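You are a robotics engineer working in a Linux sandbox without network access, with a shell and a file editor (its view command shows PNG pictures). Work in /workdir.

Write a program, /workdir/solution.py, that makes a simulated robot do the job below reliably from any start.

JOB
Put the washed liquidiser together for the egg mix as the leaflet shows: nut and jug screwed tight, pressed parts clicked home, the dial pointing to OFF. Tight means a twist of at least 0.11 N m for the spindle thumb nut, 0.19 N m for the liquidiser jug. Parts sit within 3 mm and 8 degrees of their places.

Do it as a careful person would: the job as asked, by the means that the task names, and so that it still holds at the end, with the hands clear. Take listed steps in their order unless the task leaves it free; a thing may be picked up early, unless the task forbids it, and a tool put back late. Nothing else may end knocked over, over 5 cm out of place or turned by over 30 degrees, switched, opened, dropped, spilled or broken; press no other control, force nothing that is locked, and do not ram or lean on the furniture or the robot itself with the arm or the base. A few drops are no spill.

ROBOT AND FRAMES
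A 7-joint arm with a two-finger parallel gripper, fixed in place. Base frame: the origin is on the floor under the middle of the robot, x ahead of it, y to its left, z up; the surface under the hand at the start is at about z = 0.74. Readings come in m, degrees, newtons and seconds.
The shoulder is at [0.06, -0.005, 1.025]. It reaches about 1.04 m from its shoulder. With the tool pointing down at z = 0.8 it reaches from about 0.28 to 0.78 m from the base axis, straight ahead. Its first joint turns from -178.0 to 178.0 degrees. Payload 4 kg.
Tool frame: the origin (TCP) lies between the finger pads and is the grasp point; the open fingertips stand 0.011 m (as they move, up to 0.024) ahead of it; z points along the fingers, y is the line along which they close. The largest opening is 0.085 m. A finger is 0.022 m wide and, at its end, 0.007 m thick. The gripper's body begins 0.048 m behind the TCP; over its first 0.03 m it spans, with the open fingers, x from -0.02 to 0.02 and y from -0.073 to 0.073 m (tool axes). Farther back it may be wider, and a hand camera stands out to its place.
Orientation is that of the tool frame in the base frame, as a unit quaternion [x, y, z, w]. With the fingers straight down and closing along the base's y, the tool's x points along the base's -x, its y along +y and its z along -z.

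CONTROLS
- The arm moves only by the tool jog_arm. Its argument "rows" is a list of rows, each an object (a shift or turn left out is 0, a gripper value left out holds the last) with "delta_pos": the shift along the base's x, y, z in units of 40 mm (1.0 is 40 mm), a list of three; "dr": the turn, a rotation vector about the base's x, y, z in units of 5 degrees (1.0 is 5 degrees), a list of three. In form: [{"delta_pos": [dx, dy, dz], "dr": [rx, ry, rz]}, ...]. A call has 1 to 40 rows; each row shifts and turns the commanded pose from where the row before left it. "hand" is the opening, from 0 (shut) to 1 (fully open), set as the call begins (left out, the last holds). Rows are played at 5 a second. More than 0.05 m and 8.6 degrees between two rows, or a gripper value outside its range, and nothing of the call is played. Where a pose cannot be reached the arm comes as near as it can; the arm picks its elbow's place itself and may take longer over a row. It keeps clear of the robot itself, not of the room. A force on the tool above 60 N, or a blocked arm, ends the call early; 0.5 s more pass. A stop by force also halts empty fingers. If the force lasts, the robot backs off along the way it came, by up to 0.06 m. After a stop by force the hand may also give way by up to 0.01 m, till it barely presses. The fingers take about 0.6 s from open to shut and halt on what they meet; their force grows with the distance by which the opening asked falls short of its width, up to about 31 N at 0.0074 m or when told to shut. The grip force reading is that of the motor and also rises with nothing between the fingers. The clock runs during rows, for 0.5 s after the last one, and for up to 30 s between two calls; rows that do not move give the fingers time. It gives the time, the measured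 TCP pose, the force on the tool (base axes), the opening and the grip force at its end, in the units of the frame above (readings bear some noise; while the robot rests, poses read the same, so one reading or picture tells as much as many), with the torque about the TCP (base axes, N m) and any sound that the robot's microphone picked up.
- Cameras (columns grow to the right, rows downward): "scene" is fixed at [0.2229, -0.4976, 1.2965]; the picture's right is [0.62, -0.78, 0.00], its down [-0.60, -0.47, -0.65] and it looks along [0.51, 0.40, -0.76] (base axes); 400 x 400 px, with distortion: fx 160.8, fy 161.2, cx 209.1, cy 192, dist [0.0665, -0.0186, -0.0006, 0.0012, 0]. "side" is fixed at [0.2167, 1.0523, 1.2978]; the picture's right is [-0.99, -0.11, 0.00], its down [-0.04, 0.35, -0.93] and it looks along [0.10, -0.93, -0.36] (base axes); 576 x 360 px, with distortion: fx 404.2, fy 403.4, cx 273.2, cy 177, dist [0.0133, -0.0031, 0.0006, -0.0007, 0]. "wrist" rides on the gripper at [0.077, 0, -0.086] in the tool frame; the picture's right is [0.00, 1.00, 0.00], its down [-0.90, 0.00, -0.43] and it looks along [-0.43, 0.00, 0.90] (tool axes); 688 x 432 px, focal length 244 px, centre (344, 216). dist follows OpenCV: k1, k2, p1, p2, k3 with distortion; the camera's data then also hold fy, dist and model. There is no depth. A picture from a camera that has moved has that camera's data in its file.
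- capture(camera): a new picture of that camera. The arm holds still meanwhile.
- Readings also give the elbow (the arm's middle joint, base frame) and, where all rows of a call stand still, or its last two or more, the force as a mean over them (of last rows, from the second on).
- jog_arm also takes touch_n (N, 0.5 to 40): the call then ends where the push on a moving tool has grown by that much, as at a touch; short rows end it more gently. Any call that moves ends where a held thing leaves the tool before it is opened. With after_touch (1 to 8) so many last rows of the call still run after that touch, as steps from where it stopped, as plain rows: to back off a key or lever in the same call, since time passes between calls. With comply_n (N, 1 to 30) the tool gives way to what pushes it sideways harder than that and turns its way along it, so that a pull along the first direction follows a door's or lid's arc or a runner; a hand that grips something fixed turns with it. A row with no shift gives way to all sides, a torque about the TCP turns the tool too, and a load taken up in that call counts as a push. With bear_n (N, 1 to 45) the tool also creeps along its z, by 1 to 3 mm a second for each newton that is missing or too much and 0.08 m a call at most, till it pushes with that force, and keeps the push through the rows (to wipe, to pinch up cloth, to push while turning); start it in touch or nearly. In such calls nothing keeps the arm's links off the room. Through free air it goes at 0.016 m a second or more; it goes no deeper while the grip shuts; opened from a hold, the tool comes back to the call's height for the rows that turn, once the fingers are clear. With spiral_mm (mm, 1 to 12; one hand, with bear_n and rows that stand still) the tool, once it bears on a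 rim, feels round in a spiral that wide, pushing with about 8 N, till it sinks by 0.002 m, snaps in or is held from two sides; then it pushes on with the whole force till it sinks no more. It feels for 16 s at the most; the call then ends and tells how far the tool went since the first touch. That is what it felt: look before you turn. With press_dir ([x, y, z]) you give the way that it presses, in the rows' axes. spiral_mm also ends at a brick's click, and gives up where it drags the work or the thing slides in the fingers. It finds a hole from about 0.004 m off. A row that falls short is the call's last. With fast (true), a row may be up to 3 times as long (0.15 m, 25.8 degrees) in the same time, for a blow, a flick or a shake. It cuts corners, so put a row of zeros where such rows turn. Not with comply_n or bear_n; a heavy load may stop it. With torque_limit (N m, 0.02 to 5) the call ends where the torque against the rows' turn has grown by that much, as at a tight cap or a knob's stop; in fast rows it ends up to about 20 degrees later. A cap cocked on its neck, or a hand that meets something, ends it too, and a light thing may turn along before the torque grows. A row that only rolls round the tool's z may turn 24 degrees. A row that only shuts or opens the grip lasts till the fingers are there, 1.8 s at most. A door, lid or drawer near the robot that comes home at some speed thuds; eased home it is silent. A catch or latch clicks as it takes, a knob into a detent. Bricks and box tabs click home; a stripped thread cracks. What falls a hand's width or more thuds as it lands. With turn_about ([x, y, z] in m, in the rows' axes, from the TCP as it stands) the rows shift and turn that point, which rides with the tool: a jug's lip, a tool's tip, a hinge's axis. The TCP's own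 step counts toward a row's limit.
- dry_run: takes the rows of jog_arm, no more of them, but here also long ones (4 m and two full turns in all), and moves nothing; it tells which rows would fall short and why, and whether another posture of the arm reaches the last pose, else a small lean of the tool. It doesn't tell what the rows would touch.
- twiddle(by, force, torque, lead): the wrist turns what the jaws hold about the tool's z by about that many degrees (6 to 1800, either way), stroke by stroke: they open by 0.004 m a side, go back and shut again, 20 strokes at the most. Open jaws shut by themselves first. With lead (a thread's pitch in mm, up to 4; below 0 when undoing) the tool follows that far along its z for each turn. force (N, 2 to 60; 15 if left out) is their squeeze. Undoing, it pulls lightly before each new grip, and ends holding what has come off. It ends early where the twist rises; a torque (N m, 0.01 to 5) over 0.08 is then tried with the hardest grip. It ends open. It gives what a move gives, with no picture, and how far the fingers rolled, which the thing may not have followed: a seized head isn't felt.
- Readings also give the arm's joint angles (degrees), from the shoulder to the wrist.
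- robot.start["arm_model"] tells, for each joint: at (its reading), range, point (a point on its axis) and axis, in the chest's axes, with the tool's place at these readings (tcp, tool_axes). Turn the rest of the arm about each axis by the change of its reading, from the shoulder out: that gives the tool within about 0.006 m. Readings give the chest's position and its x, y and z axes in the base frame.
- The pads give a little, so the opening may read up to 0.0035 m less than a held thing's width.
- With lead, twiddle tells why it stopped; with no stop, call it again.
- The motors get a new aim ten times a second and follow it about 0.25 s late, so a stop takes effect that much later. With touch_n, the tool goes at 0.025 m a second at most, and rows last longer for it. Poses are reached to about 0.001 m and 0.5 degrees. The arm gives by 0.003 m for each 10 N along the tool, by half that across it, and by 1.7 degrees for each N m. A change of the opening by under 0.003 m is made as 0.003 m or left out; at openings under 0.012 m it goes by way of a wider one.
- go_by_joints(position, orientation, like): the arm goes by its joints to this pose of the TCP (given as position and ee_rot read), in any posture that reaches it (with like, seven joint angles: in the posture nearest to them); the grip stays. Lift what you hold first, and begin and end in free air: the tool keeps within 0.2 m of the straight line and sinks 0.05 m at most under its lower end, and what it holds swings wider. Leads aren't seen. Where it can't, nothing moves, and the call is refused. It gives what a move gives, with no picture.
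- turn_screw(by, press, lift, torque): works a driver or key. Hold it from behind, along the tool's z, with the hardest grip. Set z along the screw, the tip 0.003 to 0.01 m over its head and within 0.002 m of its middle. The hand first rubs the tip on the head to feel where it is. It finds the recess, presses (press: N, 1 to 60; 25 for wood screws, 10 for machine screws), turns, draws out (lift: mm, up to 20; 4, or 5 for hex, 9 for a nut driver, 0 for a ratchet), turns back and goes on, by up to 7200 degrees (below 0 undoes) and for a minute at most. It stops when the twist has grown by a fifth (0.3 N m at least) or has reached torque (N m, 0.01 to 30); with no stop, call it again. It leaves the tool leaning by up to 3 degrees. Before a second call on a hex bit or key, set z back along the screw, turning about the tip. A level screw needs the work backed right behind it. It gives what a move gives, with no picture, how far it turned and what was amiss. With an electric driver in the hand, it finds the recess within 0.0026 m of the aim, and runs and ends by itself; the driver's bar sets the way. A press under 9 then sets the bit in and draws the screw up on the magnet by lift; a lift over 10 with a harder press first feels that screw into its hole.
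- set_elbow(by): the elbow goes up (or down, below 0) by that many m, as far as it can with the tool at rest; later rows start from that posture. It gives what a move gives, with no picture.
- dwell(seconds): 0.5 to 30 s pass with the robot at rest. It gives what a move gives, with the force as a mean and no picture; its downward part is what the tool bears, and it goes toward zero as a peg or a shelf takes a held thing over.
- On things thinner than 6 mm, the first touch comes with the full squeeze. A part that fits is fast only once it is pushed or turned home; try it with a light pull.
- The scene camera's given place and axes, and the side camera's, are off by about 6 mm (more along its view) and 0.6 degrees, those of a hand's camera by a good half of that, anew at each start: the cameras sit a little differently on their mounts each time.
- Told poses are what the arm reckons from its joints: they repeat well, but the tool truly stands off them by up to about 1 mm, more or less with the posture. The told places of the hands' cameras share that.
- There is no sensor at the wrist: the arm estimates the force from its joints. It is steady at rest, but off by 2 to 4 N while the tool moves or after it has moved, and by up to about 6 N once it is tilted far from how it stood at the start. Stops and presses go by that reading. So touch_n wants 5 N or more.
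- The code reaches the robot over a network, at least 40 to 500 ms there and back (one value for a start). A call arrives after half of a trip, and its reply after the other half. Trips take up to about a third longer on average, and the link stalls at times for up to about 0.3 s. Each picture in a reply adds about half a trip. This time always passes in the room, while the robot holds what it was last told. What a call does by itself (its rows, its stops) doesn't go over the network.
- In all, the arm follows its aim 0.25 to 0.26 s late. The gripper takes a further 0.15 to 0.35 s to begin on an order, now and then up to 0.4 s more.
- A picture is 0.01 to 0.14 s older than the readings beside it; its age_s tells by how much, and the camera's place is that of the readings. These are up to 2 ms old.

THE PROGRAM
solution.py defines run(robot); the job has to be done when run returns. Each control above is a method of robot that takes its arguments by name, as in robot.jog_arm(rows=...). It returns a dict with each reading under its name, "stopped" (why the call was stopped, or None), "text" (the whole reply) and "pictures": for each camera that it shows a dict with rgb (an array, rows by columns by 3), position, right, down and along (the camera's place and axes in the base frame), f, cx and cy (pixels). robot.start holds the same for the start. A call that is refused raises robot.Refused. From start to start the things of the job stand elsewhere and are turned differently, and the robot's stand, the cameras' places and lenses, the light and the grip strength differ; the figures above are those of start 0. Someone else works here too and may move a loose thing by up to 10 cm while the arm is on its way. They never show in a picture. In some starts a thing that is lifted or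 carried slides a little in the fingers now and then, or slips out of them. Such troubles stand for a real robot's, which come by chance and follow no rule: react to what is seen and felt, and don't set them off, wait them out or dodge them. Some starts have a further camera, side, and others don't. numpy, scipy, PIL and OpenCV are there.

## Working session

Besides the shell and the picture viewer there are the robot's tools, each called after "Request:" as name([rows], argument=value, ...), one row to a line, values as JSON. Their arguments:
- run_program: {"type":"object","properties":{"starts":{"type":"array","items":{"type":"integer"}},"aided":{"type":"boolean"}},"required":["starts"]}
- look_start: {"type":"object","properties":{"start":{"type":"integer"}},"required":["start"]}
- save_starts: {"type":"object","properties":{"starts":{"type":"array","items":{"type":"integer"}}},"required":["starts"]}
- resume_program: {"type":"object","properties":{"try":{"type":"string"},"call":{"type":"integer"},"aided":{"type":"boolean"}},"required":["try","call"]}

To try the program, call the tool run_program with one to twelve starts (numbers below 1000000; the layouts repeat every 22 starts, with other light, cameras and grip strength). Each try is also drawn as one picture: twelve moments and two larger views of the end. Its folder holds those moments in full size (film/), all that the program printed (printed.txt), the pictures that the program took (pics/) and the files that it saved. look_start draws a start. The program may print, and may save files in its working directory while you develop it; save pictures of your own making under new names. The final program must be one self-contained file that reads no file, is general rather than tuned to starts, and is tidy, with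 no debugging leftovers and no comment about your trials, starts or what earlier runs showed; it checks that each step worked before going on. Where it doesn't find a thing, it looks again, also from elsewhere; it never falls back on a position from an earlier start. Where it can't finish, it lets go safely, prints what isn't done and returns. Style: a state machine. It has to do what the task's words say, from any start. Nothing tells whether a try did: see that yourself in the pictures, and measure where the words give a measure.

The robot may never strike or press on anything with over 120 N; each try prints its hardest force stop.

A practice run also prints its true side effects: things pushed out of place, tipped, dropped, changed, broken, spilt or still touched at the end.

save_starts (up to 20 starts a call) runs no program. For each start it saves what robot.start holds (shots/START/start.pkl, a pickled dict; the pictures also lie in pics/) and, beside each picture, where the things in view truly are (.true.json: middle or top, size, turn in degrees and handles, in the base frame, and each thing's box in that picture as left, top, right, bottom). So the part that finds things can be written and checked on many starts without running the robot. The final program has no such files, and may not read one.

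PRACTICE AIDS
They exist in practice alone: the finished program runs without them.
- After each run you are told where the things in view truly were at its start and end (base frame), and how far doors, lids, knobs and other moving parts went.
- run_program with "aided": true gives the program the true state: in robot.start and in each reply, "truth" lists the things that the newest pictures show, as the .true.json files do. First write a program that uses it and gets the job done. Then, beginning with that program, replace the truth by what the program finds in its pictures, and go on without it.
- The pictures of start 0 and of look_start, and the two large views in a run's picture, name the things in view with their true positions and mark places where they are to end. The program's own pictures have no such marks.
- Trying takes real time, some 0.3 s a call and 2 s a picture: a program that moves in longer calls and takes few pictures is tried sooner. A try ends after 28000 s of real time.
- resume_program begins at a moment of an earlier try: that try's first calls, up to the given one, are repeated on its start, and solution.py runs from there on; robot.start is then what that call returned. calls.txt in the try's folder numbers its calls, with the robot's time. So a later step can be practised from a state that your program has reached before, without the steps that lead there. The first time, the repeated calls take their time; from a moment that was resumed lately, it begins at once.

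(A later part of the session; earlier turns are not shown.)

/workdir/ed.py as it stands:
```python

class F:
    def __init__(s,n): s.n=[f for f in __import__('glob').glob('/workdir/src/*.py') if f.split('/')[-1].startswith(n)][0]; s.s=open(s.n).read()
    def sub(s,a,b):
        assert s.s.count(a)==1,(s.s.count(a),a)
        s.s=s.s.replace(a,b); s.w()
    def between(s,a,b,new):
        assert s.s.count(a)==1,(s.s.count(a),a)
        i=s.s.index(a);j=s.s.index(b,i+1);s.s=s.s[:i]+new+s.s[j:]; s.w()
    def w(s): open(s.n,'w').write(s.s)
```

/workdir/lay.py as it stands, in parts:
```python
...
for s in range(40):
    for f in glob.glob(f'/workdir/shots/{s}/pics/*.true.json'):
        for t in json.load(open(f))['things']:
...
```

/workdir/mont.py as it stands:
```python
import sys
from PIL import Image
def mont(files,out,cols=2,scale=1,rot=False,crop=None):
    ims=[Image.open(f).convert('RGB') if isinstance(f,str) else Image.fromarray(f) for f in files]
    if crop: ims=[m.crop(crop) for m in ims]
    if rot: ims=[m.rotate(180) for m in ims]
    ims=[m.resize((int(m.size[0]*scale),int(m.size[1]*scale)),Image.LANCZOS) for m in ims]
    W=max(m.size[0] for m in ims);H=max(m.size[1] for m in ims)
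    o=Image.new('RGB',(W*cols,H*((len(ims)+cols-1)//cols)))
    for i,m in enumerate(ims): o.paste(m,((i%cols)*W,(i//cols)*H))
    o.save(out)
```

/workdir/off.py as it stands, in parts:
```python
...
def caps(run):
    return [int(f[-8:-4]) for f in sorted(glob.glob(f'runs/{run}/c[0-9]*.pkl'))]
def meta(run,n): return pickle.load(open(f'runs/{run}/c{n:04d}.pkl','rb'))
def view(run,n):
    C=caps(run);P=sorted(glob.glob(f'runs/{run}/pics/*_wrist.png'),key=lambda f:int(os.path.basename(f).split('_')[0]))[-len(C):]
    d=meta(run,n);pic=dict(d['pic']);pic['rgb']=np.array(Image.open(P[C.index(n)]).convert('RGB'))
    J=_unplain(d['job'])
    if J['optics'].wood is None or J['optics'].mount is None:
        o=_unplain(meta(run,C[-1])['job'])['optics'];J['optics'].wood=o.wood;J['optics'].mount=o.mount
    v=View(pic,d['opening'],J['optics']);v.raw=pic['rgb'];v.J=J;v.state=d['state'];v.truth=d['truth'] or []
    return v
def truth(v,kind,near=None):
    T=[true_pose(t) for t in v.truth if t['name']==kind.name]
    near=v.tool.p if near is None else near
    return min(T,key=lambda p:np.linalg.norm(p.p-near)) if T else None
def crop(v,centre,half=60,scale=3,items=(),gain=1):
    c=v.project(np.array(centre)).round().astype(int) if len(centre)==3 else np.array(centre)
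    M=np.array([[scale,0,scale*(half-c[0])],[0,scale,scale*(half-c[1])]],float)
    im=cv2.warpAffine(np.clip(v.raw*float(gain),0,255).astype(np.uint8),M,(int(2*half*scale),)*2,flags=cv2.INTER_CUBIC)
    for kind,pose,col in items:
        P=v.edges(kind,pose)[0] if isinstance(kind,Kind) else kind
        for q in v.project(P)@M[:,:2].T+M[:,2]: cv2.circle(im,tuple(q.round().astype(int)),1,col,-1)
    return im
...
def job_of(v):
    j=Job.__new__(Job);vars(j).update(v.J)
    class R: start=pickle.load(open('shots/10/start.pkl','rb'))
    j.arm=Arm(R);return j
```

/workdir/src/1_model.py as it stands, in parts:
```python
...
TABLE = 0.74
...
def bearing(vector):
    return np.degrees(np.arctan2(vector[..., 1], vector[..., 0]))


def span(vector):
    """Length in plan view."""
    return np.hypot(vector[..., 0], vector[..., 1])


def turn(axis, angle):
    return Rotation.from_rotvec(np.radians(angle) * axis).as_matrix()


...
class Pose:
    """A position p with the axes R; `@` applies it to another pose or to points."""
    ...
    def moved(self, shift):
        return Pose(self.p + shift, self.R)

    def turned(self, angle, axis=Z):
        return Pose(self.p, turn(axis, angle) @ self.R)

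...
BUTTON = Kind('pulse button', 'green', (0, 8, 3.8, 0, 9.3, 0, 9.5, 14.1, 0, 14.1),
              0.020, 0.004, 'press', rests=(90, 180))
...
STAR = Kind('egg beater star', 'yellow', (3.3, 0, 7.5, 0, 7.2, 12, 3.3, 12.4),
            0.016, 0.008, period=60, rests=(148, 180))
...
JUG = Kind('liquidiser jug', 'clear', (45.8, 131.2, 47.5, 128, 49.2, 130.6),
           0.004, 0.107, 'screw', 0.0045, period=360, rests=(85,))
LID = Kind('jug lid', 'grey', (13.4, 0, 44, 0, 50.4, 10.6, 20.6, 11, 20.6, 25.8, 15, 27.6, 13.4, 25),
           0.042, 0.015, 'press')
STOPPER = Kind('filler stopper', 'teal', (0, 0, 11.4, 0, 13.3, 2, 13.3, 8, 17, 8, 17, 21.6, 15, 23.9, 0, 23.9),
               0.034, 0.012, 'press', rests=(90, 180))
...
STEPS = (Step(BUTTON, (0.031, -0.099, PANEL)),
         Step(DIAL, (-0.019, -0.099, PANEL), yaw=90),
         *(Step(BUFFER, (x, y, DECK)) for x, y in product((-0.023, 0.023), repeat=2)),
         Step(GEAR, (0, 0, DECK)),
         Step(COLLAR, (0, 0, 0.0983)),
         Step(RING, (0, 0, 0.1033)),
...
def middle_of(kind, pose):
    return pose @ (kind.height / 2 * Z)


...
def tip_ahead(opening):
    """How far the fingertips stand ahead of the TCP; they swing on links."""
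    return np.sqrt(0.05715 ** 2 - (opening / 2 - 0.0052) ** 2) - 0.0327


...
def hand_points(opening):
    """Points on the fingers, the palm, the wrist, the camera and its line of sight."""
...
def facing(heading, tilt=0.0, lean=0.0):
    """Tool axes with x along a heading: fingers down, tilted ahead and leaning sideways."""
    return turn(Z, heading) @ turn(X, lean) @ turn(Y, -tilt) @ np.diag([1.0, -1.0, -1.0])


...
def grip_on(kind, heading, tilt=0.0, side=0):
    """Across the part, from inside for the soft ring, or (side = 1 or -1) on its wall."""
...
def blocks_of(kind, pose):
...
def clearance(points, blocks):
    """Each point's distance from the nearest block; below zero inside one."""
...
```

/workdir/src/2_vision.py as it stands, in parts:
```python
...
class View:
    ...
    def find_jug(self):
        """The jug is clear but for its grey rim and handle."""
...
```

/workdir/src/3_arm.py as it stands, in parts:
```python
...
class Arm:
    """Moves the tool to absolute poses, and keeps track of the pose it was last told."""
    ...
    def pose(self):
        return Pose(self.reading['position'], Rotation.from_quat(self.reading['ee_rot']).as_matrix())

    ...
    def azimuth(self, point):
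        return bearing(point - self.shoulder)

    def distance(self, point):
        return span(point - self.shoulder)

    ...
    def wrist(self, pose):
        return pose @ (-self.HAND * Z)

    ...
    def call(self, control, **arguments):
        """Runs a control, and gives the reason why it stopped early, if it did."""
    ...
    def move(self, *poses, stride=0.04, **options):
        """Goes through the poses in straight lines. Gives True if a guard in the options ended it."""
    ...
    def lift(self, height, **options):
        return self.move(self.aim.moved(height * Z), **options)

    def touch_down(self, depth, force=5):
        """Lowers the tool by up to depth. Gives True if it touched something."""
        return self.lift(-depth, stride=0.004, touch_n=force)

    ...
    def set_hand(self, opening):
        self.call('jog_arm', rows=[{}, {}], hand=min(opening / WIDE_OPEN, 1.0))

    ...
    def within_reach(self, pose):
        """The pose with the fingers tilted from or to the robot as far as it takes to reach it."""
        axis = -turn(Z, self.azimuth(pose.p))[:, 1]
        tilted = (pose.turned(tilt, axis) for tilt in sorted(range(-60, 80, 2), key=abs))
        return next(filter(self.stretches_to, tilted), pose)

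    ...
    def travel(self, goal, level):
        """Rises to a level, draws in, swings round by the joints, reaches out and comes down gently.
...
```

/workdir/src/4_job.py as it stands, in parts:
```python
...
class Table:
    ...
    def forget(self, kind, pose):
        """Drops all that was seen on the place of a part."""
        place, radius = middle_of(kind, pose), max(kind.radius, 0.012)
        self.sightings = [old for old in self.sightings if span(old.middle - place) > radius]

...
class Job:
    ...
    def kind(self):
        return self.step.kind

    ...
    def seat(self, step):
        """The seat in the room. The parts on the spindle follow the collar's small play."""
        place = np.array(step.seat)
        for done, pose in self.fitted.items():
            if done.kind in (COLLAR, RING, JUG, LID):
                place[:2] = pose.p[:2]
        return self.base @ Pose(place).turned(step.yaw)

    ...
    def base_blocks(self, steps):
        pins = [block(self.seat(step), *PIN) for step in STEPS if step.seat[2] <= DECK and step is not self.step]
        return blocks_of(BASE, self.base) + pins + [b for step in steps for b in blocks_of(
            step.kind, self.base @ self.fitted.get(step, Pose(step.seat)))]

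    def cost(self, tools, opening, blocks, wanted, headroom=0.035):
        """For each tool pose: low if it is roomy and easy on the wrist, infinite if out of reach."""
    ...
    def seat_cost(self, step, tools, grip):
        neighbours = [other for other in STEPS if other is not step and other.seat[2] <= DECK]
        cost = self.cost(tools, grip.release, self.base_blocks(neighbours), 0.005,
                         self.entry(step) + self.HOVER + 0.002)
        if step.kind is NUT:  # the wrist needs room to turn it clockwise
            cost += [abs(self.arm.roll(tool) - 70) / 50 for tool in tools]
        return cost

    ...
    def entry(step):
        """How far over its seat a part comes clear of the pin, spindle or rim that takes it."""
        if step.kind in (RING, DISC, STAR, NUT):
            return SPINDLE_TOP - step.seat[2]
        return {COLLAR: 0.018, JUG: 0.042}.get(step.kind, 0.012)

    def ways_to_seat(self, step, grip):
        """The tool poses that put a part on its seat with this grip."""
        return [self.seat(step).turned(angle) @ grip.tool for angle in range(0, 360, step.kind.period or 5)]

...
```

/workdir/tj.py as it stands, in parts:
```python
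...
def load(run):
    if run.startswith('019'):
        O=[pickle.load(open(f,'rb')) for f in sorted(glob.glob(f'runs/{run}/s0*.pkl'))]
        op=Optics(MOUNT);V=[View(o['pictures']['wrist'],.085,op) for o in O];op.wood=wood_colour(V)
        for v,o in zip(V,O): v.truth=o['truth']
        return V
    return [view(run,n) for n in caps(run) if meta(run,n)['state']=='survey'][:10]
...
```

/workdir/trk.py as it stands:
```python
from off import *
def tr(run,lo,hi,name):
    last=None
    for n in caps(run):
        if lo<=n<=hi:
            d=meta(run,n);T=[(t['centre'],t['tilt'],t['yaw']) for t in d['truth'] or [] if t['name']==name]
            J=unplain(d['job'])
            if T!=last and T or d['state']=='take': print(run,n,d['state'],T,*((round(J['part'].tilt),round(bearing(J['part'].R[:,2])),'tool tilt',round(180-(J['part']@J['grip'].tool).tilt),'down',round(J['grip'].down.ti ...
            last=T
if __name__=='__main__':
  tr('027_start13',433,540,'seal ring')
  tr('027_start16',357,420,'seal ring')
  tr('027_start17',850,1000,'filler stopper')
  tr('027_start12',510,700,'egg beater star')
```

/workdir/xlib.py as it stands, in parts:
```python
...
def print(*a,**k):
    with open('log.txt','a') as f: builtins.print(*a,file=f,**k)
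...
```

```bash
cd /workdir; python sm.py 032
```

```text
032_start46  @0:SB........ ring@263:latu<PUT282>llSlatuir(0.0)c. star@371:lat<PUT385>latuir(0.1)c nut@420:lat<PUT434>latu<LOST459>ll<INSP472>at<PUT491>l<INSP505>at<PUT524>l<INSP538>atuin(4.2)gngngnc[2172].. jug@595:latuijgjgjgjrc[360].. stopper@714:<BACK714>
     . 459 go_ {} t 1005.3 [0.6171, 0.1836, 0.9454] heard: thud stopped: the held thing left the tool; the commanded pose is now the measured one
     END 15 None real 1721
032_start49  @0:SB. dial@66:latllalatuip(1.8)rc...... ring@294:lat<PUT308><LOST310>llatu<PUT337>llSlatuir(-0.8)c.. nut@452:latuin(5.7)gngngnc[2194].. jug@504:latuijgjgjgjgjrc[417].. stopper@636:<BACK636>
     . 310 go_ {} t 682.3 [0.553, 0.3184, 0.9422] heard: thud stopped: the held thing left the tool; the commanded pose is now the measured one
     END 15 None real 1594
032_start50  @0:SB..... buffer@179:lat<PUT193>latuip(-0.4)rc.... star@338:latlatl<INSP375>atl<INSP401>atl<INSP427>atl<INSP453>atl<INSP481>atl<INSP507>atl<INSP535>at<PUT554><LOST555>llSl<INSP589>atuir(0.7)c nut@620:latuin(5.6)gngngnc[2163] stopper@662:lat<PUT676>la. jug@695:latuijgjgjrc[366].. stopper@802:<BACK802>
     . 555 jog {} t 1333.8 [0.5447, 0.4951, 0.9486] stopped in row 9: the held thing left the tool; the commanded pose is now the measured one
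     END 15 None real 2011
032_start51  @0:SB button@38:lat<PUT52>latuip(0.9)rc dial@89:lat<PUT103>latuip(1.5)rc......... nut@388:latuin(5.5)gngngnc[2172].. jug@440:llSllSllSl<BACK518>
     END 12 the liquidiser jug was not found real 1439
032_start52  @0:SB... buffer@122:lat<PUT136>latuip(4.0)rc..... disc@314:latllatuir(-0.0)c. nut@385:latuin(5.6)gngngnc[2172].. jug@437:latuijgjgjrc[361].. stopper@546:<BACK546>
     END 15 None real 1408
032_start55  @0:SB. dial@66:lat<PUT80>latll<INSP113>atuip(0.7)rc. buffer@174:lat<PUT188>lat<PUT211>lat<PUT234>lat<PUT257>lat<PUT280>lat<PUT303>lat<PUT326>lat<PUT349>lat<PUT372>lat<PUT395>lat<PUT418>lat<PUT441>lat<PUT464>lat<PUT487>la<BACK507>
     END 3 the rubber buffer could not be fitted real 1261
032_start56  @0:SB.... buffer@149:lat<PUT163>latuip(0.6)rc...... nut@362:latuin(5.8)gngngnc[2172].. jug@414:lat<PUT428>latuijgjgjrc[385].. stopper@550:<BACK550>
     END 15 None real 1486
032_start57  @0:SB.... buffer@153:lat<PUT167>latuip(-0.3)rc. gear@233:lat<PUT247>latuip(1.6)rc.... nut@391:latuin(6.0)gngngnc[2171] stopper@433:lat<PUT447>la. jug@466:lat<PUT480>latuijgjgjgjgjrc[380].. stopper@617:<BACK617>
     END 15 None real 1592
```

```bash
cd /workdir && python -c "
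from trk import *
last=None
for n in caps('032_start51'):
    d=meta('032_start51',n);T=[(t['centre'],t['tilt'],t['yaw']) for t in d['truth'] or [] if t['name']=='liquidiser jug']
    if T and T!=last: print(n,d['state'],T); last=T
"; grep -n "heard" runs/032_start51/log.txt | grep -v snap | cut -c1-200 | head
```

```text
5 survey [([0.421, -0.775, 0.806], 0, -141.0)]
50 take [([0.47, -0.712, 0.775], 86, 179.0)]
```

```bash
cd /workdir && awk '/ \. 2[4-9] /,/ \. 53 /' runs/032_start51/log.txt | grep -v "fit " | cut -c1-200 | head -50; ls runs/032_start51/film | head -20
```

```text
     . 24 jog {} t 66.3 [0.1629, -0.5858, 1.1005] F [0.3, 0.6, 0.2] w 0.0851 0.0 j [-79, 44, 3, 32, -2, 105, 1]
     . 25 go_ {} t 68.6 [0.3455, -0.5224, 0.9402] F [-1.1, 0.4, 0.2] w 0.0851 0.0 j [-62, 44, 0, 61, 0, 76, 0]
     . 26 jog {} t 70.8 [0.3453, -0.5223, 0.9399] F [0.0, -0.9, -0.4] w 0.0851 0.0 j [-62, 30, -1, 91, 0, 37, 0]
     . 27 jog {'touch_n': 12} t 71.5 [0.3452, -0.5222, 0.9399] F [0.0, -0.9, -0.4] w 0.0851 0.0 j [-62, 30, -1, 91, 0, 37, 0]
     . 29 go_ {} t 81.5 [0.3543, -0.5391, 0.9393] F [-0.3, 1.5, 0.1] w 0.0851 0.0 j [-60, 47, 2, 55, -2, 78, -139]
     . 31 go_ {} t 85.3 [0.2929, -0.4253, 0.96] F [-0.7, 0.9, -0.2] w 0.0851 0.0 j [-62, 28, 0, 86, 0, 66, -80]
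     . 33 go_ {} t 90.2 [0.3543, -0.5394, 1.0094] F [-1.8, 0.2, -0.5] w 0.0851 0.1 j [-62, 46, -2, 44, 1, 90, -1]
     . 35 go_ {} t 95.1 [0.2929, -0.4255, 0.9599] F [-2.0, 0.9, -0.5] w 0.0851 0.0 j [-62, 28, 0, 86, 0, 66, 80]
     . 37 go_ {} t 98.9 [0.3547, -0.5389, 0.9401] F [-1.9, 1.7, 0.5] w 0.0851 0.0 j [-62, 47, -2, 55, 2, 78, 139]
STATE choose  call 38 real 206 cpu 46
STATE locate button call 38 real 206 cpu 46
     . 39 jog {} t 103.8 [0.3482, -0.5266, 0.9401] F [-1.0, 0.2, 0.1] w 0.0851 0.0 j [-62, 44, -2, 60, 2, 76, 139]
     . 40 go_ {} t 111.6 [0.276, -0.56, 0.9397] F [-1.2, 0.9, 0.1] w 0.0851 0.3 j [-68, 44, 2, 59, -1, 76, 1]
     . 41 jog {} t 112.9 [0.328, -0.6944, 0.9398] F [-0.4, -0.1, -2.1] w 0.0851 0.1 j [-68, 48, 2, 58, -2, 50, 2]
     . 42 jog {'touch_n': 12} t 113.7 [0.3273, -0.6942, 0.9402] F [-0.1, -0.1, -2.4] w 0.0851 0.2 j [-68, 48, 2, 58, -2, 49, 2]
STATE approach button call 43 real 228 cpu 51
     . 44 jog {'hand': 0.412} t 123.7 [0.3274, -0.6942, 0.9402] F [-0.3, 0.0, -2.4] w 0.0357 0.0 j [-68, 48, 2, 58, -2, 49, 2]
     . 45 jog {} t 125.6 [0.2759, -0.5601, 0.9396] F [-0.6, 1.6, 0.8] w 0.0353 0.0 j [-69, 44, 1, 60, -1, 76, 1]
     . 46 go_ {} t 129.1 [0.2715, -0.5619, 0.9395] F [-0.5, 1.1, -0.1] w 0.0357 0.1 j [-70, 44, 0, 59, 0, 76, 55]
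     . 47 jog {} t 130.7 [0.3323, -0.7254, 0.9405] F [-0.2, 0.6, -0.2] w 0.0357 0.0 j [-85, 64, -15, 31, -19, 72, 69]
     . 48 jog {'touch_n': 12} t 137.0 [0.3321, -0.7251, 0.7951] F [-0.3, 0.9, -1.1] w 0.0353 0.0 j [-86, 71, -16, 42, -20, 56, 78]
     . 49 jog {'touch_n': 7} t 139.1 [0.3319, -0.7247, 0.7695] F [-0.9, -0.1, -0.9] w 0.0353 0.0 j [-87, 73, -17, 42, -20, 54, 80]
STATE take button call 49 real 249 cpu 54
     . 51 jog {'hand': 0.0} t 140.6 [0.3319, -0.7247, 0.7697] F [-0.8, -0.3, -0.8] w 0.0198 31.2 j [-87, 73, -17, 42, -20, 54, 80]
     . 52 jog {} t 142.5 [0.332, -0.7249, 0.8005] F [-0.8, 0.5, -1.7] w 0.0198 30.7 j [-87, 71, -16, 42, -20, 56, 78]
STATE put_down button call 52 real 254 cpu 54
     . 53 jog {} t 147.1 [0.2652, -0.5455, 0.9438] F [-0.7, 1.6, 0.8] w 0.0198 31.1 j [-70, 42, -1, 64, 0, 74, 55]
00_0s.png
01_32s.png
02_112s.png
03_147s.png
04_215s.png
05_285s.png
06_395s.png
07_490s.png
08_676s.png
09_840s.png
10_1150s.png
11_1271s.png
```

```bash
cd /workdir && python -c "
from off import *
C=caps('032_start51');print(C[:24])
ims=[view('032_start51',n).raw for n in C if 22<=n<=50]
mont(ims,'v/a.png',3,0.5)
"
```

```text
[5, 7, 9, 11, 13, 15, 17, 19, 21, 23, 28, 30, 32, 34, 36, 38, 43, 50, 66, 73, 80, 89, 94, 101]
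```

View /workdir/v/a.png

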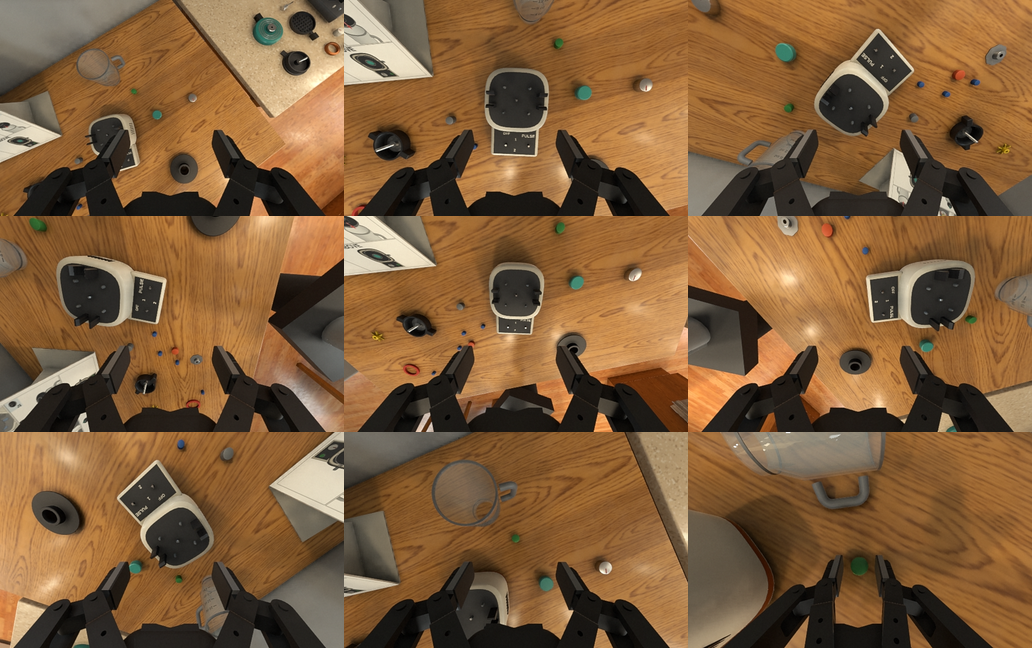

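```bash
cd /workdir && cat > t.py <<'E'
from off import *
r='032_start51'
for n in (43,50):
    v=view(r,n);j=job_of(v)
    print(n,[(s.kind.name,s.pose.p,round(s.pose.yaw),round(float(s.score),2)) for s in j.table.sightings if s.kind is JUG], truth(v,JUG).p)
v=view(r,43);print([(s.pose.p,s.pose.yaw,s.score) for s in v.find_jug()])
v=view(r,50);j=job_of(v)
tool=j.part@j.grip.tool
print(tool.p,180-tool.tilt,bearing(tool.R[:,0]))
jug=truth(view(r,43),JUG)
H=hand_points(j.grip.approach)
g=clearance(tool@H,blocks_of(JUG,jug));print(g.min(),H[g.argmin()],tool@H[g.argmin()])
g=clearance(tool@H,j.table.blocks());print(g.min(),H[g.argmin()])
j.table.forget(j.kind,j.part)
blocks=j.table.blocks()+j.base_blocks([])
for tilt in range(0,55,5):
    G=[grip_on(BUTTON,h,tilt) for h in range(0,360,10)]
    T=[j.part@g.tool for g in G]
    c=j.cost(T,0.035,blocks,0.012)
    print(tilt,[(round(bearing(t.R[:,0])),round(float(x),1)) for t,x in zip(T,c) if np.isfinite(x)])
E
python t.py
```

```text
43 [('liquidiser jug', array([ 0.435, -0.762,  0.74 ]), -146, 0.26)] [ 0.435 -0.764  0.74 ]
50 [('liquidiser jug', array([ 0.436, -0.763,  0.74 ]), -143, 0.43)] [ 0.488 -0.712  0.693]
[(array([ 0.436, -0.763,  0.74 ]), np.float64(-143.0), np.float64(0.18354622600711817))]
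[ 0.332 -0.725  0.77 ] 35.0 -14.593833938495498
0.015756617176614397 [ 0.103  0.    -0.07 ] [ 0.375 -0.736  0.887]
0.007009488312064084 [-0.005 -0.018  0.023]
0 []
5 []
10 []
15 [(-105, 20.8), (-95, 19.7), (-85, 18.0), (-75, 14.7), (-65, 17.7), (-55, 17.9), (-45, 18.0), (-35, 18.0)]
20 [(-115, 20.9), (-105, 20.3), (-95, 18.6), (-85, 15.7), (-75, 14.7), (-65, 15.9), (-55, 15.9), (-45, 15.9), (-35, 15.8), (-25, 15.6)]
25 [(-125, 22.0), (-115, 21.0), (-105, 19.5), (-95, 16.7), (-85, 3.2), (-75, 15.9), (-65, 15.6), (-55, 14.1), (-45, 14.1), (-35, 3.1), (-25, 2.5), (-15, 2.4)]
30 [(-125, 21.9), (-115, 20.8), (-105, 18.3), (-95, 15.6), (-85, 14.5), (-75, 17.9), (-65, 16.8), (-55, 16.1), (-45, 16.1), (-35, 3.2), (-25, 0.7), (-15, 0.7)]
35 [(-135, 24.0), (-125, 22.0), (-115, 20.2), (-105, 16.8), (-95, 17.3), (-85, 16.1), (-75, 19.7), (-65, 17.6), (-55, 18.4), (-45, 16.9), (-35, 3.5), (-25, 0.6), (-15, 0.2), (-5, 0.3)]
40 [(-135, 24.0), (-125, 22.0), (-115, 21.4), (-105, 17.4), (-95, 18.8), (-85, 17.5), (-75, 21.1), (-65, 18.7), (-55, 20.8), (-45, 17.0), (-35, 3.6), (-25, 0.5), (-15, 0.2), (-5, 0.3)]
45 [(-135, 24.0), (-125, 21.7), (-115, 22.5), (-105, 18.2), (-95, 20.1), (-85, 18.7), (-75, 22.4), (-65, 20.3), (-55, 21.9), (-45, 17.9), (-35, 3.6), (-25, 0.6), (-15, 0.2), (-5, 0.3)]
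50 [(-135, 24.0), (-125, 21.8), (-115, 23.4), (-105, 18.9), (-95, 21.0), (-85, 19.6), (-75, 23.3), (-65, 21.6), (-55, 22.1), (-45, 17.9), (-35, 3.7), (-25, 0.8), (-15, 0.9), (-5, 0.7)]
```

```bash
cd /workdir && cat > solution.py <<'E'
def run(robot):
    def jug(o): return [(t['centre'],t['tilt'],t['yaw']) for t in o.get('truth') or [] if t['name']=='liquidiser jug']
    for i in range(18):
        o=robot.capture(camera='wrist')
        print(i,jug(o))
        if i in (12,14,16,17):
            for c in ('scene','side'):
                try: robot.capture(camera=c)
                except Exception as e: pass
        if i<17:
            o=robot.jog_arm(rows=[{'delta_pos':[0,0,-0.125]}]*2)
            print('   ',o['position'],o['force'])
E
```

```text
(no output)
```

Request:
resume_program(try="032_start51", call=47, aided=true)

```text
start 51: the program ran to its end; ended at 150 s after 43 calls; force stops 0; side effects: none; picture: runs/033_start51/film.png
truly, at the start (base frame, m): liquidiser base middle [0.349, -0.531, 0.798], turned -154.0 degrees; jug collar middle [0.583, -0.311, 0.765], turned -4.0 degrees; seal ring middle [0.575, -0.088, 0.744], turned -147.0 degrees; frothing disc middle [0.396, -0.241, 0.746], turned 154.0 degrees; egg beater star middle [0.7, -0.197, 0.746], turned -131.0 degrees; drive gear middle [0.409, -0.32, 0.746], turned 109.0 degrees; rubber buffer middle [0.4, -0.404, 0.746], turned 29.0 degrees; rubber buffer middle [0.441, -0.284, 0.746], turned 90.0 degrees; rubber buffer middle [0.447, -0.35, 0.746], turned 98.0 degrees; rubber buffer middle [0.494, -0.116, 0.746], turned 6.0 degrees; spindle thumb nut middle [0.484, -0.436, 0.748], turned -159.0 degrees; liquidiser jug middle [0.421, -0.775, 0.806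], turned -141.0 degrees; jug lid middle [0.098, -0.476, 0.754], turned 99.0 degrees; filler stopper middle [0.231, -0.652, 0.752], turned 97.0 degrees; speed dial middle [0.108, -0.74, 0.749], turned 28.0 degrees; pulse button middle [0.34, -0.728, 0.747], turned -162.0 degrees
truly, at the end (base frame, m): liquidiser base middle [0.349, -0.531, 0.798], turned -154.0 degrees; jug collar middle [0.583, -0.311, 0.765], turned -4.0 degrees; seal ring middle [0.575, -0.088, 0.744], turned -147.0 degrees; frothing disc middle [0.396, -0.241, 0.746], turned 154.0 degrees; egg beater star middle [0.7, -0.197, 0.746], turned -131.0 degrees; drive gear middle [0.409, -0.32, 0.746], turned 109.0 degrees; spindle thumb nut middle [0.484, -0.436, 0.748], turned -159.0 degrees; liquidiser jug middle [0.47, -0.712, 0.775], turned 179.0 degrees; jug lid middle [0.098, -0.476, 0.754], turned 99.0 degrees; filler stopper middle [0.231, -0.652, 0.752], turned 97.0 degrees; speed dial middle [0.108, -0.74, 0.749], turned 28.0 degrees; pulse button middle [0.34, -0.728, 0.747], turned -162.0 degrees
0 [([0.421, -0.775, 0.806], 0, -141.0)]
    [0.3316, -0.7254, 0.9302] [0.5, 0.2, -0.5]
1 [([0.421, -0.775, 0.806], 0, -141.0)]
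    [0.332, -0.7252, 0.92] [-0.5, -0.5, 0.0]
2 [([0.421, -0.775, 0.806], 0, -141.0)]
    [0.332, -0.7249, 0.9108] [-0.7, -0.2, 0.0]
3 [([0.514, -0.712, 0.791], 85, 177.0)]
    [0.3321, -0.7252, 0.9004] [-0.3, -0.3, 0.3]
4 [([0.47, -0.712, 0.775], 86, 179.0)]
    [0.3324, -0.725, 0.8907] [0.1, 0.7, -0.5]
5 [([0.47, -0.712, 0.775], 86, 179.0)]
    [0.3322, -0.7251, 0.8806] [-0.6, 0.2, 0.1]
6 [([0.47, -0.712, 0.775], 86, 179.0)]
    [0.3323, -0.7249, 0.8701] [-0.8, 0.9, 0.2]
7 [([0.47, -0.712, 0.775], 86, 179.0)]
    [0.3325, -0.725, 0.8609] [-0.2, 1.1, 0.0]
8 [([0.47, -0.712, 0.775], 86, 179.0)]
    [0.3324, -0.7252, 0.8508] [-0.5, 1.1, 0.0]
9 [([0.47, -0.712, 0.775], 86, 179.0)]
    [0.3326, -0.7251, 0.8403] [-0.6, 1.0, -1.3]
10 [([0.47, -0.712, 0.775], 86, 179.0)]
    [0.3323, -0.7249, 0.83] [-0.4, 0.3, -1.2]
11 [([0.47, -0.712, 0.775], 86, 179.0)]
    [0.3324, -0.725, 0.8205] [-0.2, 0.3, -0.6]
12 [([0.47, -0.712, 0.775], 86, 179.0)]
    [0.3323, -0.7249, 0.8105] [-1.1, 0.9, -0.2]
13 [([0.47, -0.712, 0.775], 86, 179.0)]
    [0.3321, -0.725, 0.8004] [-1.3, 1.0, -0.1]
14 [([0.47, -0.712, 0.775], 86, 179.0)]
    [0.3322, -0.7247, 0.7902] [-0.5, 1.2, 0.3]
15 [([0.47, -0.712, 0.775], 86, 179.0)]
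    [0.332, -0.7247, 0.7805] [-0.7, 0.7, -1.1]
16 [([0.47, -0.712, 0.775], 86, 179.0)]
    [0.332, -0.7251, 0.77] [-1.6, 0.3, -2.2]
17 [([0.47, -0.712, 0.775], 86, 179.0)]
```

```bash
cd /workdir; cat > t.py <<'E'
from off import *
r='032_start55'
n=[n for n in caps(r) if n>200 and meta(r,n)['state']=='take'][0]
v=view(r,n);j=job_of(v)
print(j.arm.shoulder, j.base.p,j.base.yaw)
j.arm=Arm(type('R',(),{'start':pickle.load(open('shots/11/start.pkl','rb'))}));print(j.arm.shoulder)
for step in STEPS:
    g=grip_on(step.kind,0,0,int(step.kind is JUG))
    T=j.ways_to_seat(step,g)
    j.step=step
    c=j.seat_cost(step,T,g)
    t=T[0].moved((j.entry(step)+.008)*Z)
    print(step.kind.name,round(float(j.arm.distance(t.p)),3),round(np.linalg.norm(j.arm.wrist(t)-j.arm.shoulder),4),c.min())
E
python t.py; grep -m3 " \. 1[0-9][0-9] jog" runs/032_start55/log.txt | cut -c1-200; head -5 runs/032_start55/calls.txt; python - <<'E'
import pickle,numpy as np
for s in range(40):
    d=pickle.load(open(f'/workdir/shots/{s}/start.pkl','rb'));a,b=d['arm_model']['point'][:2]
    print(s,np.round(np.add(d['chest position'],(a[0],a[1],b[2])),3),end='; ')
E
```

```text
[0.06  0.    1.025] [ 0.361 -0.61   0.74 ] 125.7632694454783
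[ 0.06  -0.     1.025]
pulse button 0.64 0.6504 0.6055850531610006
speed dial 0.69 0.6997 1.2793614649122595
rubber buffer 0.699 0.7169 2.3769221662200892
rubber buffer 0.707 0.724 inf
rubber buffer 0.654 0.6725 2.370535206438265
rubber buffer 0.662 0.6801 2.382693928124533
drive gear 0.68 0.6979 1.230644299583706
jug collar 0.68 0.701 0.004000198503288787
seal ring 0.68 0.7108 1.1693282374892272e-05
frothing disc 0.68 0.7119 1.1693282374892272e-05
egg beater star 0.68 0.7127 0.004000198503288787
spindle thumb nut 0.68 0.7117 0.2248565290248762
liquidiser jug 0.689 0.7647 inf
jug lid 0.68 0.7506 inf
filler stopper 0.68 0.758 inf
     . 100 jog {'touch_n': 7} t 274.7 [0.2093, -0.4901, 0.7684] F [-0.3, -0.6, 1.1] w 0.0467 0.2 j [-72, 46, 3, 92, -3, 41, -18]
     . 102 jog {} t 277.1 [0.2094, -0.4895, 0.9403] F [0.6, -1.0, 0.1] w 0.0467 0.0 j [-71, 32, 3, 82, -2, 65, -19]
     . 103 jog {'hand': 1.0} t 278.9 [0.2096, -0.4906, 0.9395] F [1.3, 0.2, 1.5] w 0.0847 0.0 j [-71, 32, 3, 82, -2, 65, -19]
1 1.2 s jog_arm
2 2.2 s jog_arm
3 3.2 s jog_arm
4 8.8 s go_by_joints
5 9.1 s capture
0 [0.06  0.    1.025]; 1 [0.06  0.    1.025]; 2 [0.06  0.    1.025]; 3 [ 0.06  -0.     1.025]; 4 [ 0.06  -0.     1.025]; 5 [0.06  0.    1.025]; 6 [ 0.06  -0.     1.025]; 7 [0.06  0.    1.025]; 8 [0.06  0.    1.025]; 9 [0.06  0.    1.025]; 10 [0.06  0.    1.025]; 11 [ 0.06  -0.     1.025]; 12 [0.06  0.    1.025]; 13 [ 0.06  -0.     1.025]; 14 [ 0.06  -0.     1.025]; 15 [ 0.06  -0.     1.025]; 16 [0.06  0.    1.025]; 17 [0.06  0.    1.025]; 18 [ 0.06  -0.     1.025]; 19 [0.06  0.    1.025]; 20 [0.06  0.    1.025]; 21 [0.06  0.    1.025]; 22 [ 0.06  -0.     1.025]; 23 [ 0.06  -0.     1.025]; 24 [ 0.06  -0.     1.025]; 25 [ 0.06  -0.     1.025]; 26 [0.06  0.    1.025]; 27 [0.06  0.    1.025]; 28 [0.06  0.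    1.025]; 29 [0.06  0.    1.025]; 30 [0.06  0.    1.025]; 31 [0.06  0.    1.025]; 32 [0.06  0.    1.025]; 33 [ 0.06  -0.     1.025]; 34 [0.06  0.    1.025]; 35 [0.06  0.    1.025]; 36 [0.06  0.    1.025]; 37 [0.06  0.    1.025]; 38 [0.06  0.    1.025]; 39 [0.06  0.    1.025]; 
```

```bash
cd /workdir && cat > t.py <<'E'
from off import *
import json
D={}
for s in range(40):
    T={}
    for f in glob.glob(f'shots/{s}/pics/*.true.json'):
        d=json.load(open(f));d=d if isinstance(d,list) else d.get('things',d)
        for t in d:
            if t['name']=='liquidiser base': T=t
    if T:
        c=T.get('centre',T.get('middle'));yaw=T.get('yaw',T.get('turn'))
        p=Pose([*c[:2],.74]).turned(yaw)@Pose(.031*Y)
        D.setdefault(s%22,[]).append((s,round(float(span(p.p-(.06,0,0))),3),round(max(float(span(p@st.seat-(.06,0,0))) for st in STEPS),3),c[:2],yaw))
for k,v in D.items(): print(v)
E
python t.py
```

```text
[(0, 0.64, 0.667, [0.651, -0.149], -95.0), (22, 0.64, 0.667, [0.651, -0.149], -95.0)]
[(1, 0.561, 0.59, [0.57, -0.149], -86.0), (23, 0.561, 0.59, [0.57, -0.149], -86.0)]
[(2, 0.642, 0.668, [0.645, -0.177], -98.0), (24, 0.642, 0.668, [0.645, -0.177], -98.0)]
[(3, 0.504, 0.532, [0.477, -0.225], -102.0), (25, 0.504, 0.532, [0.477, -0.225], -102.0)]
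[(4, 0.544, 0.64, [0.604, -0.174], 101.0), (26, 0.544, 0.64, [0.604, -0.174], 101.0)]
[(5, 0.585, 0.614, [0.597, -0.141], -86.0), (27, 0.585, 0.614, [0.597, -0.141], -86.0)]
[(6, 0.53, 0.56, [0.571, 0.088], -10.0), (28, 0.53, 0.56, [0.571, 0.088], -10.0)]
[(7, 0.636, 0.66, [0.349, -0.531], -154.0), (29, 0.636, 0.66, [0.349, -0.531], -154.0)]
[(8, 0.62, 0.671, [0.683, 0.047], 15.0), (30, 0.62, 0.671, [0.683, 0.047], 15.0)]
[(9, 0.661, 0.712, [0.437, -0.549], -45.0), (31, 0.661, 0.712, [0.437, -0.549], -45.0)]
[(10, 0.676, 0.699, [0.5, -0.471], -138.0), (32, 0.676, 0.699, [0.5, -0.471], -138.0)]
[(11, 0.679, 0.706, [0.386, -0.591], 126.0), (33, 0.679, 0.706, [0.386, -0.591], 126.0)]
[(12, 0.476, 0.502, [0.498, -0.079], -90.0), (34, 0.476, 0.502, [0.498, -0.079], -90.0)]
[(13, 0.642, 0.674, [0.371, -0.532], 176.0), (35, 0.642, 0.674, [0.371, -0.532], 176.0)]
[(14, 0.422, 0.451, [0.451, 0.031], -103.0), (36, 0.422, 0.451, [0.451, 0.031], -103.0)]
[(15, 0.661, 0.69, [0.43, -0.512], -127.0), (37, 0.661, 0.69, [0.43, -0.512], -127.0)]
[(16, 0.621, 0.646, [0.648, -0.046], -88.0), (38, 0.621, 0.646, [0.648, -0.046], -88.0)]
[(17, 0.586, 0.686, [0.428, -0.494], 47.0), (39, 0.586, 0.686, [0.428, -0.494], 47.0)]
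[(18, 0.61, 0.646, [0.668, -0.045], -3.0)]
[(19, 0.553, 0.585, [0.575, -0.156], -169.0)]
[(20, 0.421, 0.451, [0.472, 0.004], -164.0)]
[(21, 0.364, 0.443, [0.425, 0.104], 47.0)]
```

```bash
cd /workdir && awk '/STATE locate star call 33/,/STATE inspect star call 401/' runs/032_start50/log.txt | grep -v "fit .* star" | grep -E "STATE take|hand|touch_n': 7" | cut -c1-190 | head -24; grep -A1 "STATE take star" runs/032_start50/log.txt | grep fit; python -c "
from trk import *
tr('032_start50',330,620,'egg beater star')
"; awk '/STATE take star call 55/,/STATE lost/' runs/032_start50/log.txt | cut -c1-200
```

```text
     . 344 jog {'hand': 0.365} t 725.9 [0.5836, 0.5604, 0.9405] F [0.6, -0.1, -0.1] w 0.0315 0.1 j [47, 51, 0, 51, 0, 52, 0]
     . 349 jog {'touch_n': 7} t 739.0 [0.6051, 0.5826, 0.7738] F [1.2, 0.1, 0.2] w 0.0315 0.1 j [48, 76, 2, 24, 0, 65, -6]
STATE take star call 349 real 948 cpu 155
     . 351 jog {'hand': 0.0} t 741.0 [0.6055, 0.583, 0.7764] F [1.5, 0.2, 2.5] w 0.0 20.4 j [48, 76, 2, 24, 0, 66, -6]
     . 352 jog {'hand': 0.365} t 742.4 [0.6056, 0.5828, 0.7734] F [0.6, 0.2, 0.2] w 0.0309 0.1 j [48, 76, 2, 24, 0, 65, -6]
     . 354 jog {'hand': 1.0} t 746.3 [0.6053, 0.5828, 0.9402] F [1.5, 1.3, -1.2] w 0.0853 0.0 j [48, 62, 1, 26, 0, 70, -5]
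     . 360 jog {'hand': 0.365} t 759.9 [0.5838, 0.5597, 0.9401] F [0.5, 1.2, -1.7] w 0.0309 0.0 j [46, 51, -2, 51, 1, 53, 0]
     . 365 jog {'touch_n': 7} t 773.1 [0.6067, 0.5845, 0.7736] F [0.9, 0.2, 0.9] w 0.0309 0.0 j [46, 70, -1, 38, 0, 51, 5]
STATE take star call 365 real 969 cpu 161
     . 367 jog {'hand': 0.0} t 775.2 [0.6075, 0.5851, 0.7769] F [0.9, 0.2, 2.1] w 0.0 24.0 j [46, 71, -1, 37, 0, 52, 5]
     . 368 jog {'hand': 0.365} t 776.9 [0.6067, 0.5844, 0.7737] F [1.1, 0.0, 0.4] w 0.0309 0.0 j [46, 71, -1, 38, 0, 52, 5]
     . 370 jog {'hand': 1.0} t 781.7 [0.607, 0.5843, 0.9405] F [-0.7, 0.8, -1.3] w 0.0853 0.0 j [46, 62, -1, 27, 0, 69, 4]
     . 386 jog {'hand': 0.365} t 831.6 [0.6402, 0.5864, 0.7871] F [0.3, -0.4, -0.7] w 0.0315 0.2 j [46, 76, 2, 22, -2, 62, -44]
     . 391 jog {'touch_n': 7} t 847.8 [0.6133, 0.5854, 0.7733] F [1.8, 0.3, 0.7] w 0.0315 0.1 j [45, 72, -2, 35, 0, 53, 5]
STATE take star call 391 real 1018 cpu 172
     . 393 jog {'hand': 0.0} t 850.1 [0.6138, 0.5862, 0.7773] F [3.1, 1.4, 4.0] w 0.0 20.9 j [45, 72, -2, 35, 0, 53, 5]
     . 394 jog {'hand': 0.365} t 851.7 [0.6135, 0.5847, 0.7743] F [3.4, 1.7, -0.5] w 0.0309 0.2 j [45, 72, -2, 36, 1, 53, 5]
     . 396 jog {'hand': 1.0} t 855.4 [0.6131, 0.5848, 0.9403] F [2.3, 2.1, 0.9] w 0.0853 0.1 j [45, 63, -2, 25, 1, 70, 5]
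   fit 350 star 0.19 shift [0.8 0.1] err [-1.1  1.   0. ] yaw -0.9 tilt 0
   fit 366 star 0.19 shift [ 0.3 -0.3] err [-0.7  0.5  0. ] yaw -0.2 tilt 0
   fit 392 star 0.19 shift [0.1 0.3] err [-1.5  1.   0. ] yaw 0.0 tilt 0
   fit 418 star 0.18 shift [ 0.1 -0.2] err [-1.8  0.5  0. ] yaw 0.0 tilt 0
   fit 444 star 0.18 shift [ 0.1 -0. ] err [-1.2  0.2  0. ] yaw 0.0 tilt 0
   fit 470 star 0.09 shift [0.6 1. ] err [ 2.1  1.9 12.4] yaw -4.0 tilt 0
   fit 498 star 0.18 shift [ 0.4 -0.4] err [-0.4  0.3  0. ] yaw -0.5 tilt 0
   fit 524 star 0.10 shift [0.8 0.8] err [ 2.   1.  12.4] yaw -4.0 tilt 0
   fit 552 star 0.19 shift [-0.1  0.2] err [-0.9  0.7  0. ] yaw 0.0 tilt 0
   fit 606 star 0.16 shift [-0.1 -0.4] err [-0.8  1.4  0. ] yaw 0.0 tilt 0
032_start50 331 line_up [([0.609, 0.585, 0.746], 0, 13.0)]
032_start50 350 take [([0.609, 0.585, 0.746], 0, 13.0)] 0 0 tool tilt 15 down 0 0.016
032_start50 359 locate [([0.61, 0.587, 0.746], 0, 11.0)]
032_start50 366 take [([0.61, 0.587, 0.746], 0, 11.0)] 0 0 tool tilt 20 down 0 0.016
032_start50 375 locate [([0.617, 0.588, 0.746], 0, 11.0)]
032_start50 392 take [([0.617, 0.588, 0.746], 0, 11.0)] 0 0 tool tilt 20 down 0 0.016
032_start50 401 locate [([0.617, 0.591, 0.746], 0, 9.0)]
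032_start50 418 take [([0.617, 0.591, 0.746], 0, 9.0)] 0 0 tool tilt 20 down 0 0.016
032_start50 427 locate [([0.622, 0.591, 0.746], 0, 13.0)]
032_start50 444 take [([0.622, 0.591, 0.746], 0, 13.0)] 0 0 tool tilt 20 down 0 0.016
032_start50 453 locate [([0.631, 0.592, 0.746], 0, 14.0)]
032_start50 470 take [([0.631, 0.592, 0.746], 0, 14.0)] 180 10 tool tilt 35 down 90 0.039
032_start50 481 locate [([0.632, 0.589, 0.746], 0, 19.0)]
032_start50 498 take [([0.632, 0.589, 0.746], 0, 19.0)] 0 0 tool tilt 20 down 0 0.016
032_start50 507 locate [([0.639, 0.589, 0.746], 0, 14.0)]
032_start50 524 take [([0.639, 0.589, 0.746], 0, 14.0)] 180 10 tool tilt 35 down 90 0.039
032_start50 535 locate [([0.639, 0.589, 0.746], 0, 22.0)]
032_start50 552 take [([0.639, 0.589, 0.746], 0, 22.0)] 0 0 tool tilt 20 down 0 0.016
032_start50 563 locate [([0.278, 0.519, 0.746], 0, 180.0)]
032_start50 606 take [([0.278, 0.519, 0.746], 0, 180.0)] 0 0 tool tilt 0 down 0 0.016
032_start50 613 line_up [([0.576, 0.119, 0.901], 1, 110.0)]
032_start50 620 check [([0.577, 0.119, 0.87], 0, 110.0)]
STATE take star call 551 real 1304 cpu 250
   fit 552 star 0.19 shift [-0.1  0.2] err [-0.9  0.7  0. ] yaw 0.0 tilt 0
     . 553 jog {'hand': 0.0} t 1329.0 [0.6356, 0.5864, 0.7745] F [-0.1, 0.4, -1.4] w 0.0145 29.7 j [46, 76, 0, 25, 1, 59, -4]
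     . 554 jog {} t 1330.2 [0.6356, 0.5861, 0.804] F [1.1, 0.2, -3.0] w 0.0145 29.9 j [46, 74, 0, 23, 1, 62, -4]
STATE put_down star call 554 real 1307 cpu 250
     . 555 jog {} t 1333.8 [0.5447, 0.4951, 0.9486] F [-0.3, 1.0, -0.5] w 0.0 24.5 j [45, 49, -1, 50, 2, 69, -4] stopped in row 9: the held thing left the tool; the commanded pose is now the measured 
STATE lost star call 555 real 1310 cpu 251
```

```bash
cd /workdir && python -c "
from off import *
r='032_start50';ims=[]
C=[n for n in caps(r) if 375<n<392]
for n in C+[392,613]:
    v=view(r,n);t=truth(v,STAR)
    ims.append(crop(v,middle_of(STAR,t),48,2.8))
Image.fromarray(np.hstack(ims)).save('v/a.png')
print([t for t in v.truth if 'star' in t['name']])
"
```

```text
[{'name': 'egg beater star', 'centre': [0.576, 0.119, 0.901], 'size': [0.04, 0.036, 0.013], 'yaw': 110.0, 'tilt': 1, 'foot_top_z': [0.894, 0.908]}]
```

View /workdir/v/a.png

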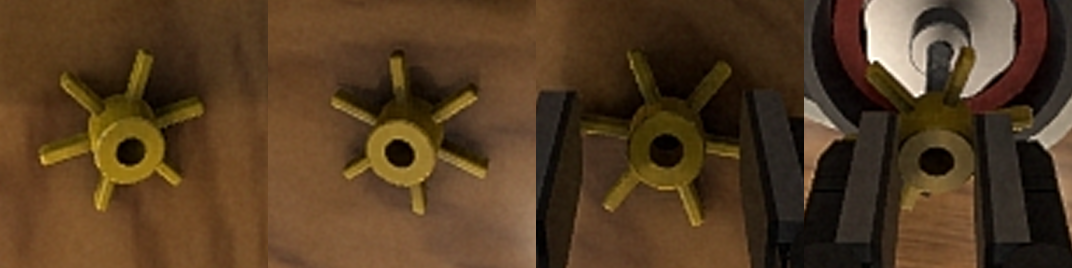

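```bash
cd /workdir && cat > t.py <<'E'
from ed import F
f=F('4')
f.sub('''    def plan(self, step, part, steps_done):''','''    def fitting_tilts(self, step):
        """The tilts of the fingers for fitting a part: mostly none, unless the seat is too far for that."""
        if step.kind in (JUG, LID, STOPPER):
            return [0] if step.kind is JUG else [0, 5, 10, 15]
        over_seat = (self.seat(step) @ grip_on(step.kind, 0).tool).moved((self.entry(step) + 2 * self.HOVER) * Z)
        needed = round(180 - self.arm.within_reach(over_seat).tilt)
        return sorted({0, needed, 2 * needed})

    def plan(self, step, part, steps_done):''')
f.sub("for tilt in ((0, 5, 10, 15) if kind in (LID, STOPPER) else (0,))","for tilt in self.fitting_tilts(step)")
E
python t.py
cat src/1_model.py src/2_vision.py src/3_arm.py > solution.py; cat >> solution.py <<'E'
import dataclasses
def run(robot):
    arm=Arm(robot)
    def star(o): return [t for t in o['truth'] if 'star' in t['name']][0]
    def now(): 
        t=star(robot.capture(camera='wrist'));return Pose([*t['centre'][:2],TABLE]).turned(t['yaw']),t
    t=star(robot.start);p=Pose([*t['centre'][:2],TABLE]);az=arm.azimuth(p.p)
    far=arm.distance(p.p)>0.7
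    if not far:
        for name,w,off in (('blades',0.02,0),('hub',0.0,0),('table',0.02,0.04),('blades far',0.031,0)):
            arm.set_hand(w)
            tool=Pose(p.p+(0.02+tip_ahead(w))*Z+off*turn(Z,az)[:,0],facing(az))
            arm.travel(tool,0.85);arm.touch_down(0.03);arm.call('dwell',seconds=0.5)
            print(name,round(1000*(arm.pose.p[2]-tip_ahead(w)-TABLE),1),arm.reading['force'])
            arm.lift(0.03)
    for tilt in ((15,20,35) if far else (0,10,25)):
      for h in (0.0065,0.0055,0.0045):
        k=dataclasses.replace(STAR,grip_height=h)
        g=grip_on(k,az,tilt);arm.set_hand(g.approach)
        tool=Pose(p.p)@g.tool
        if arm.aim.p[2]>0.9 or span(arm.aim.p-tool.p)>0.03: arm.travel(tool.moved(0.02*Z),0.94)
        else: arm.move(tool.moved(0.02*Z))
        arm.move(tool,stride=0.004,touch_n=7);z0=arm.pose.p[2];f0=arm.reading['force'][2]
        arm.set_hand(0);w=arm.opening;dz=arm.pose.p[2]-z0;df=arm.reading['force'][2]-f0
        try:
            arm.lift(0.01,stride=0.005);q,t=now();w2=arm.opening;arm.lift(-0.01,stride=0.005)
        except Slipped: w2=0
        arm.set_hand(g.approach);arm.lift(0.02);p,_=now()
        print(tilt,h,'w',w,w2,'dz',round(dz*1000,1),'df',round(df,1),t['centre'],t['tilt'])
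E
```

```text
(no output)
```

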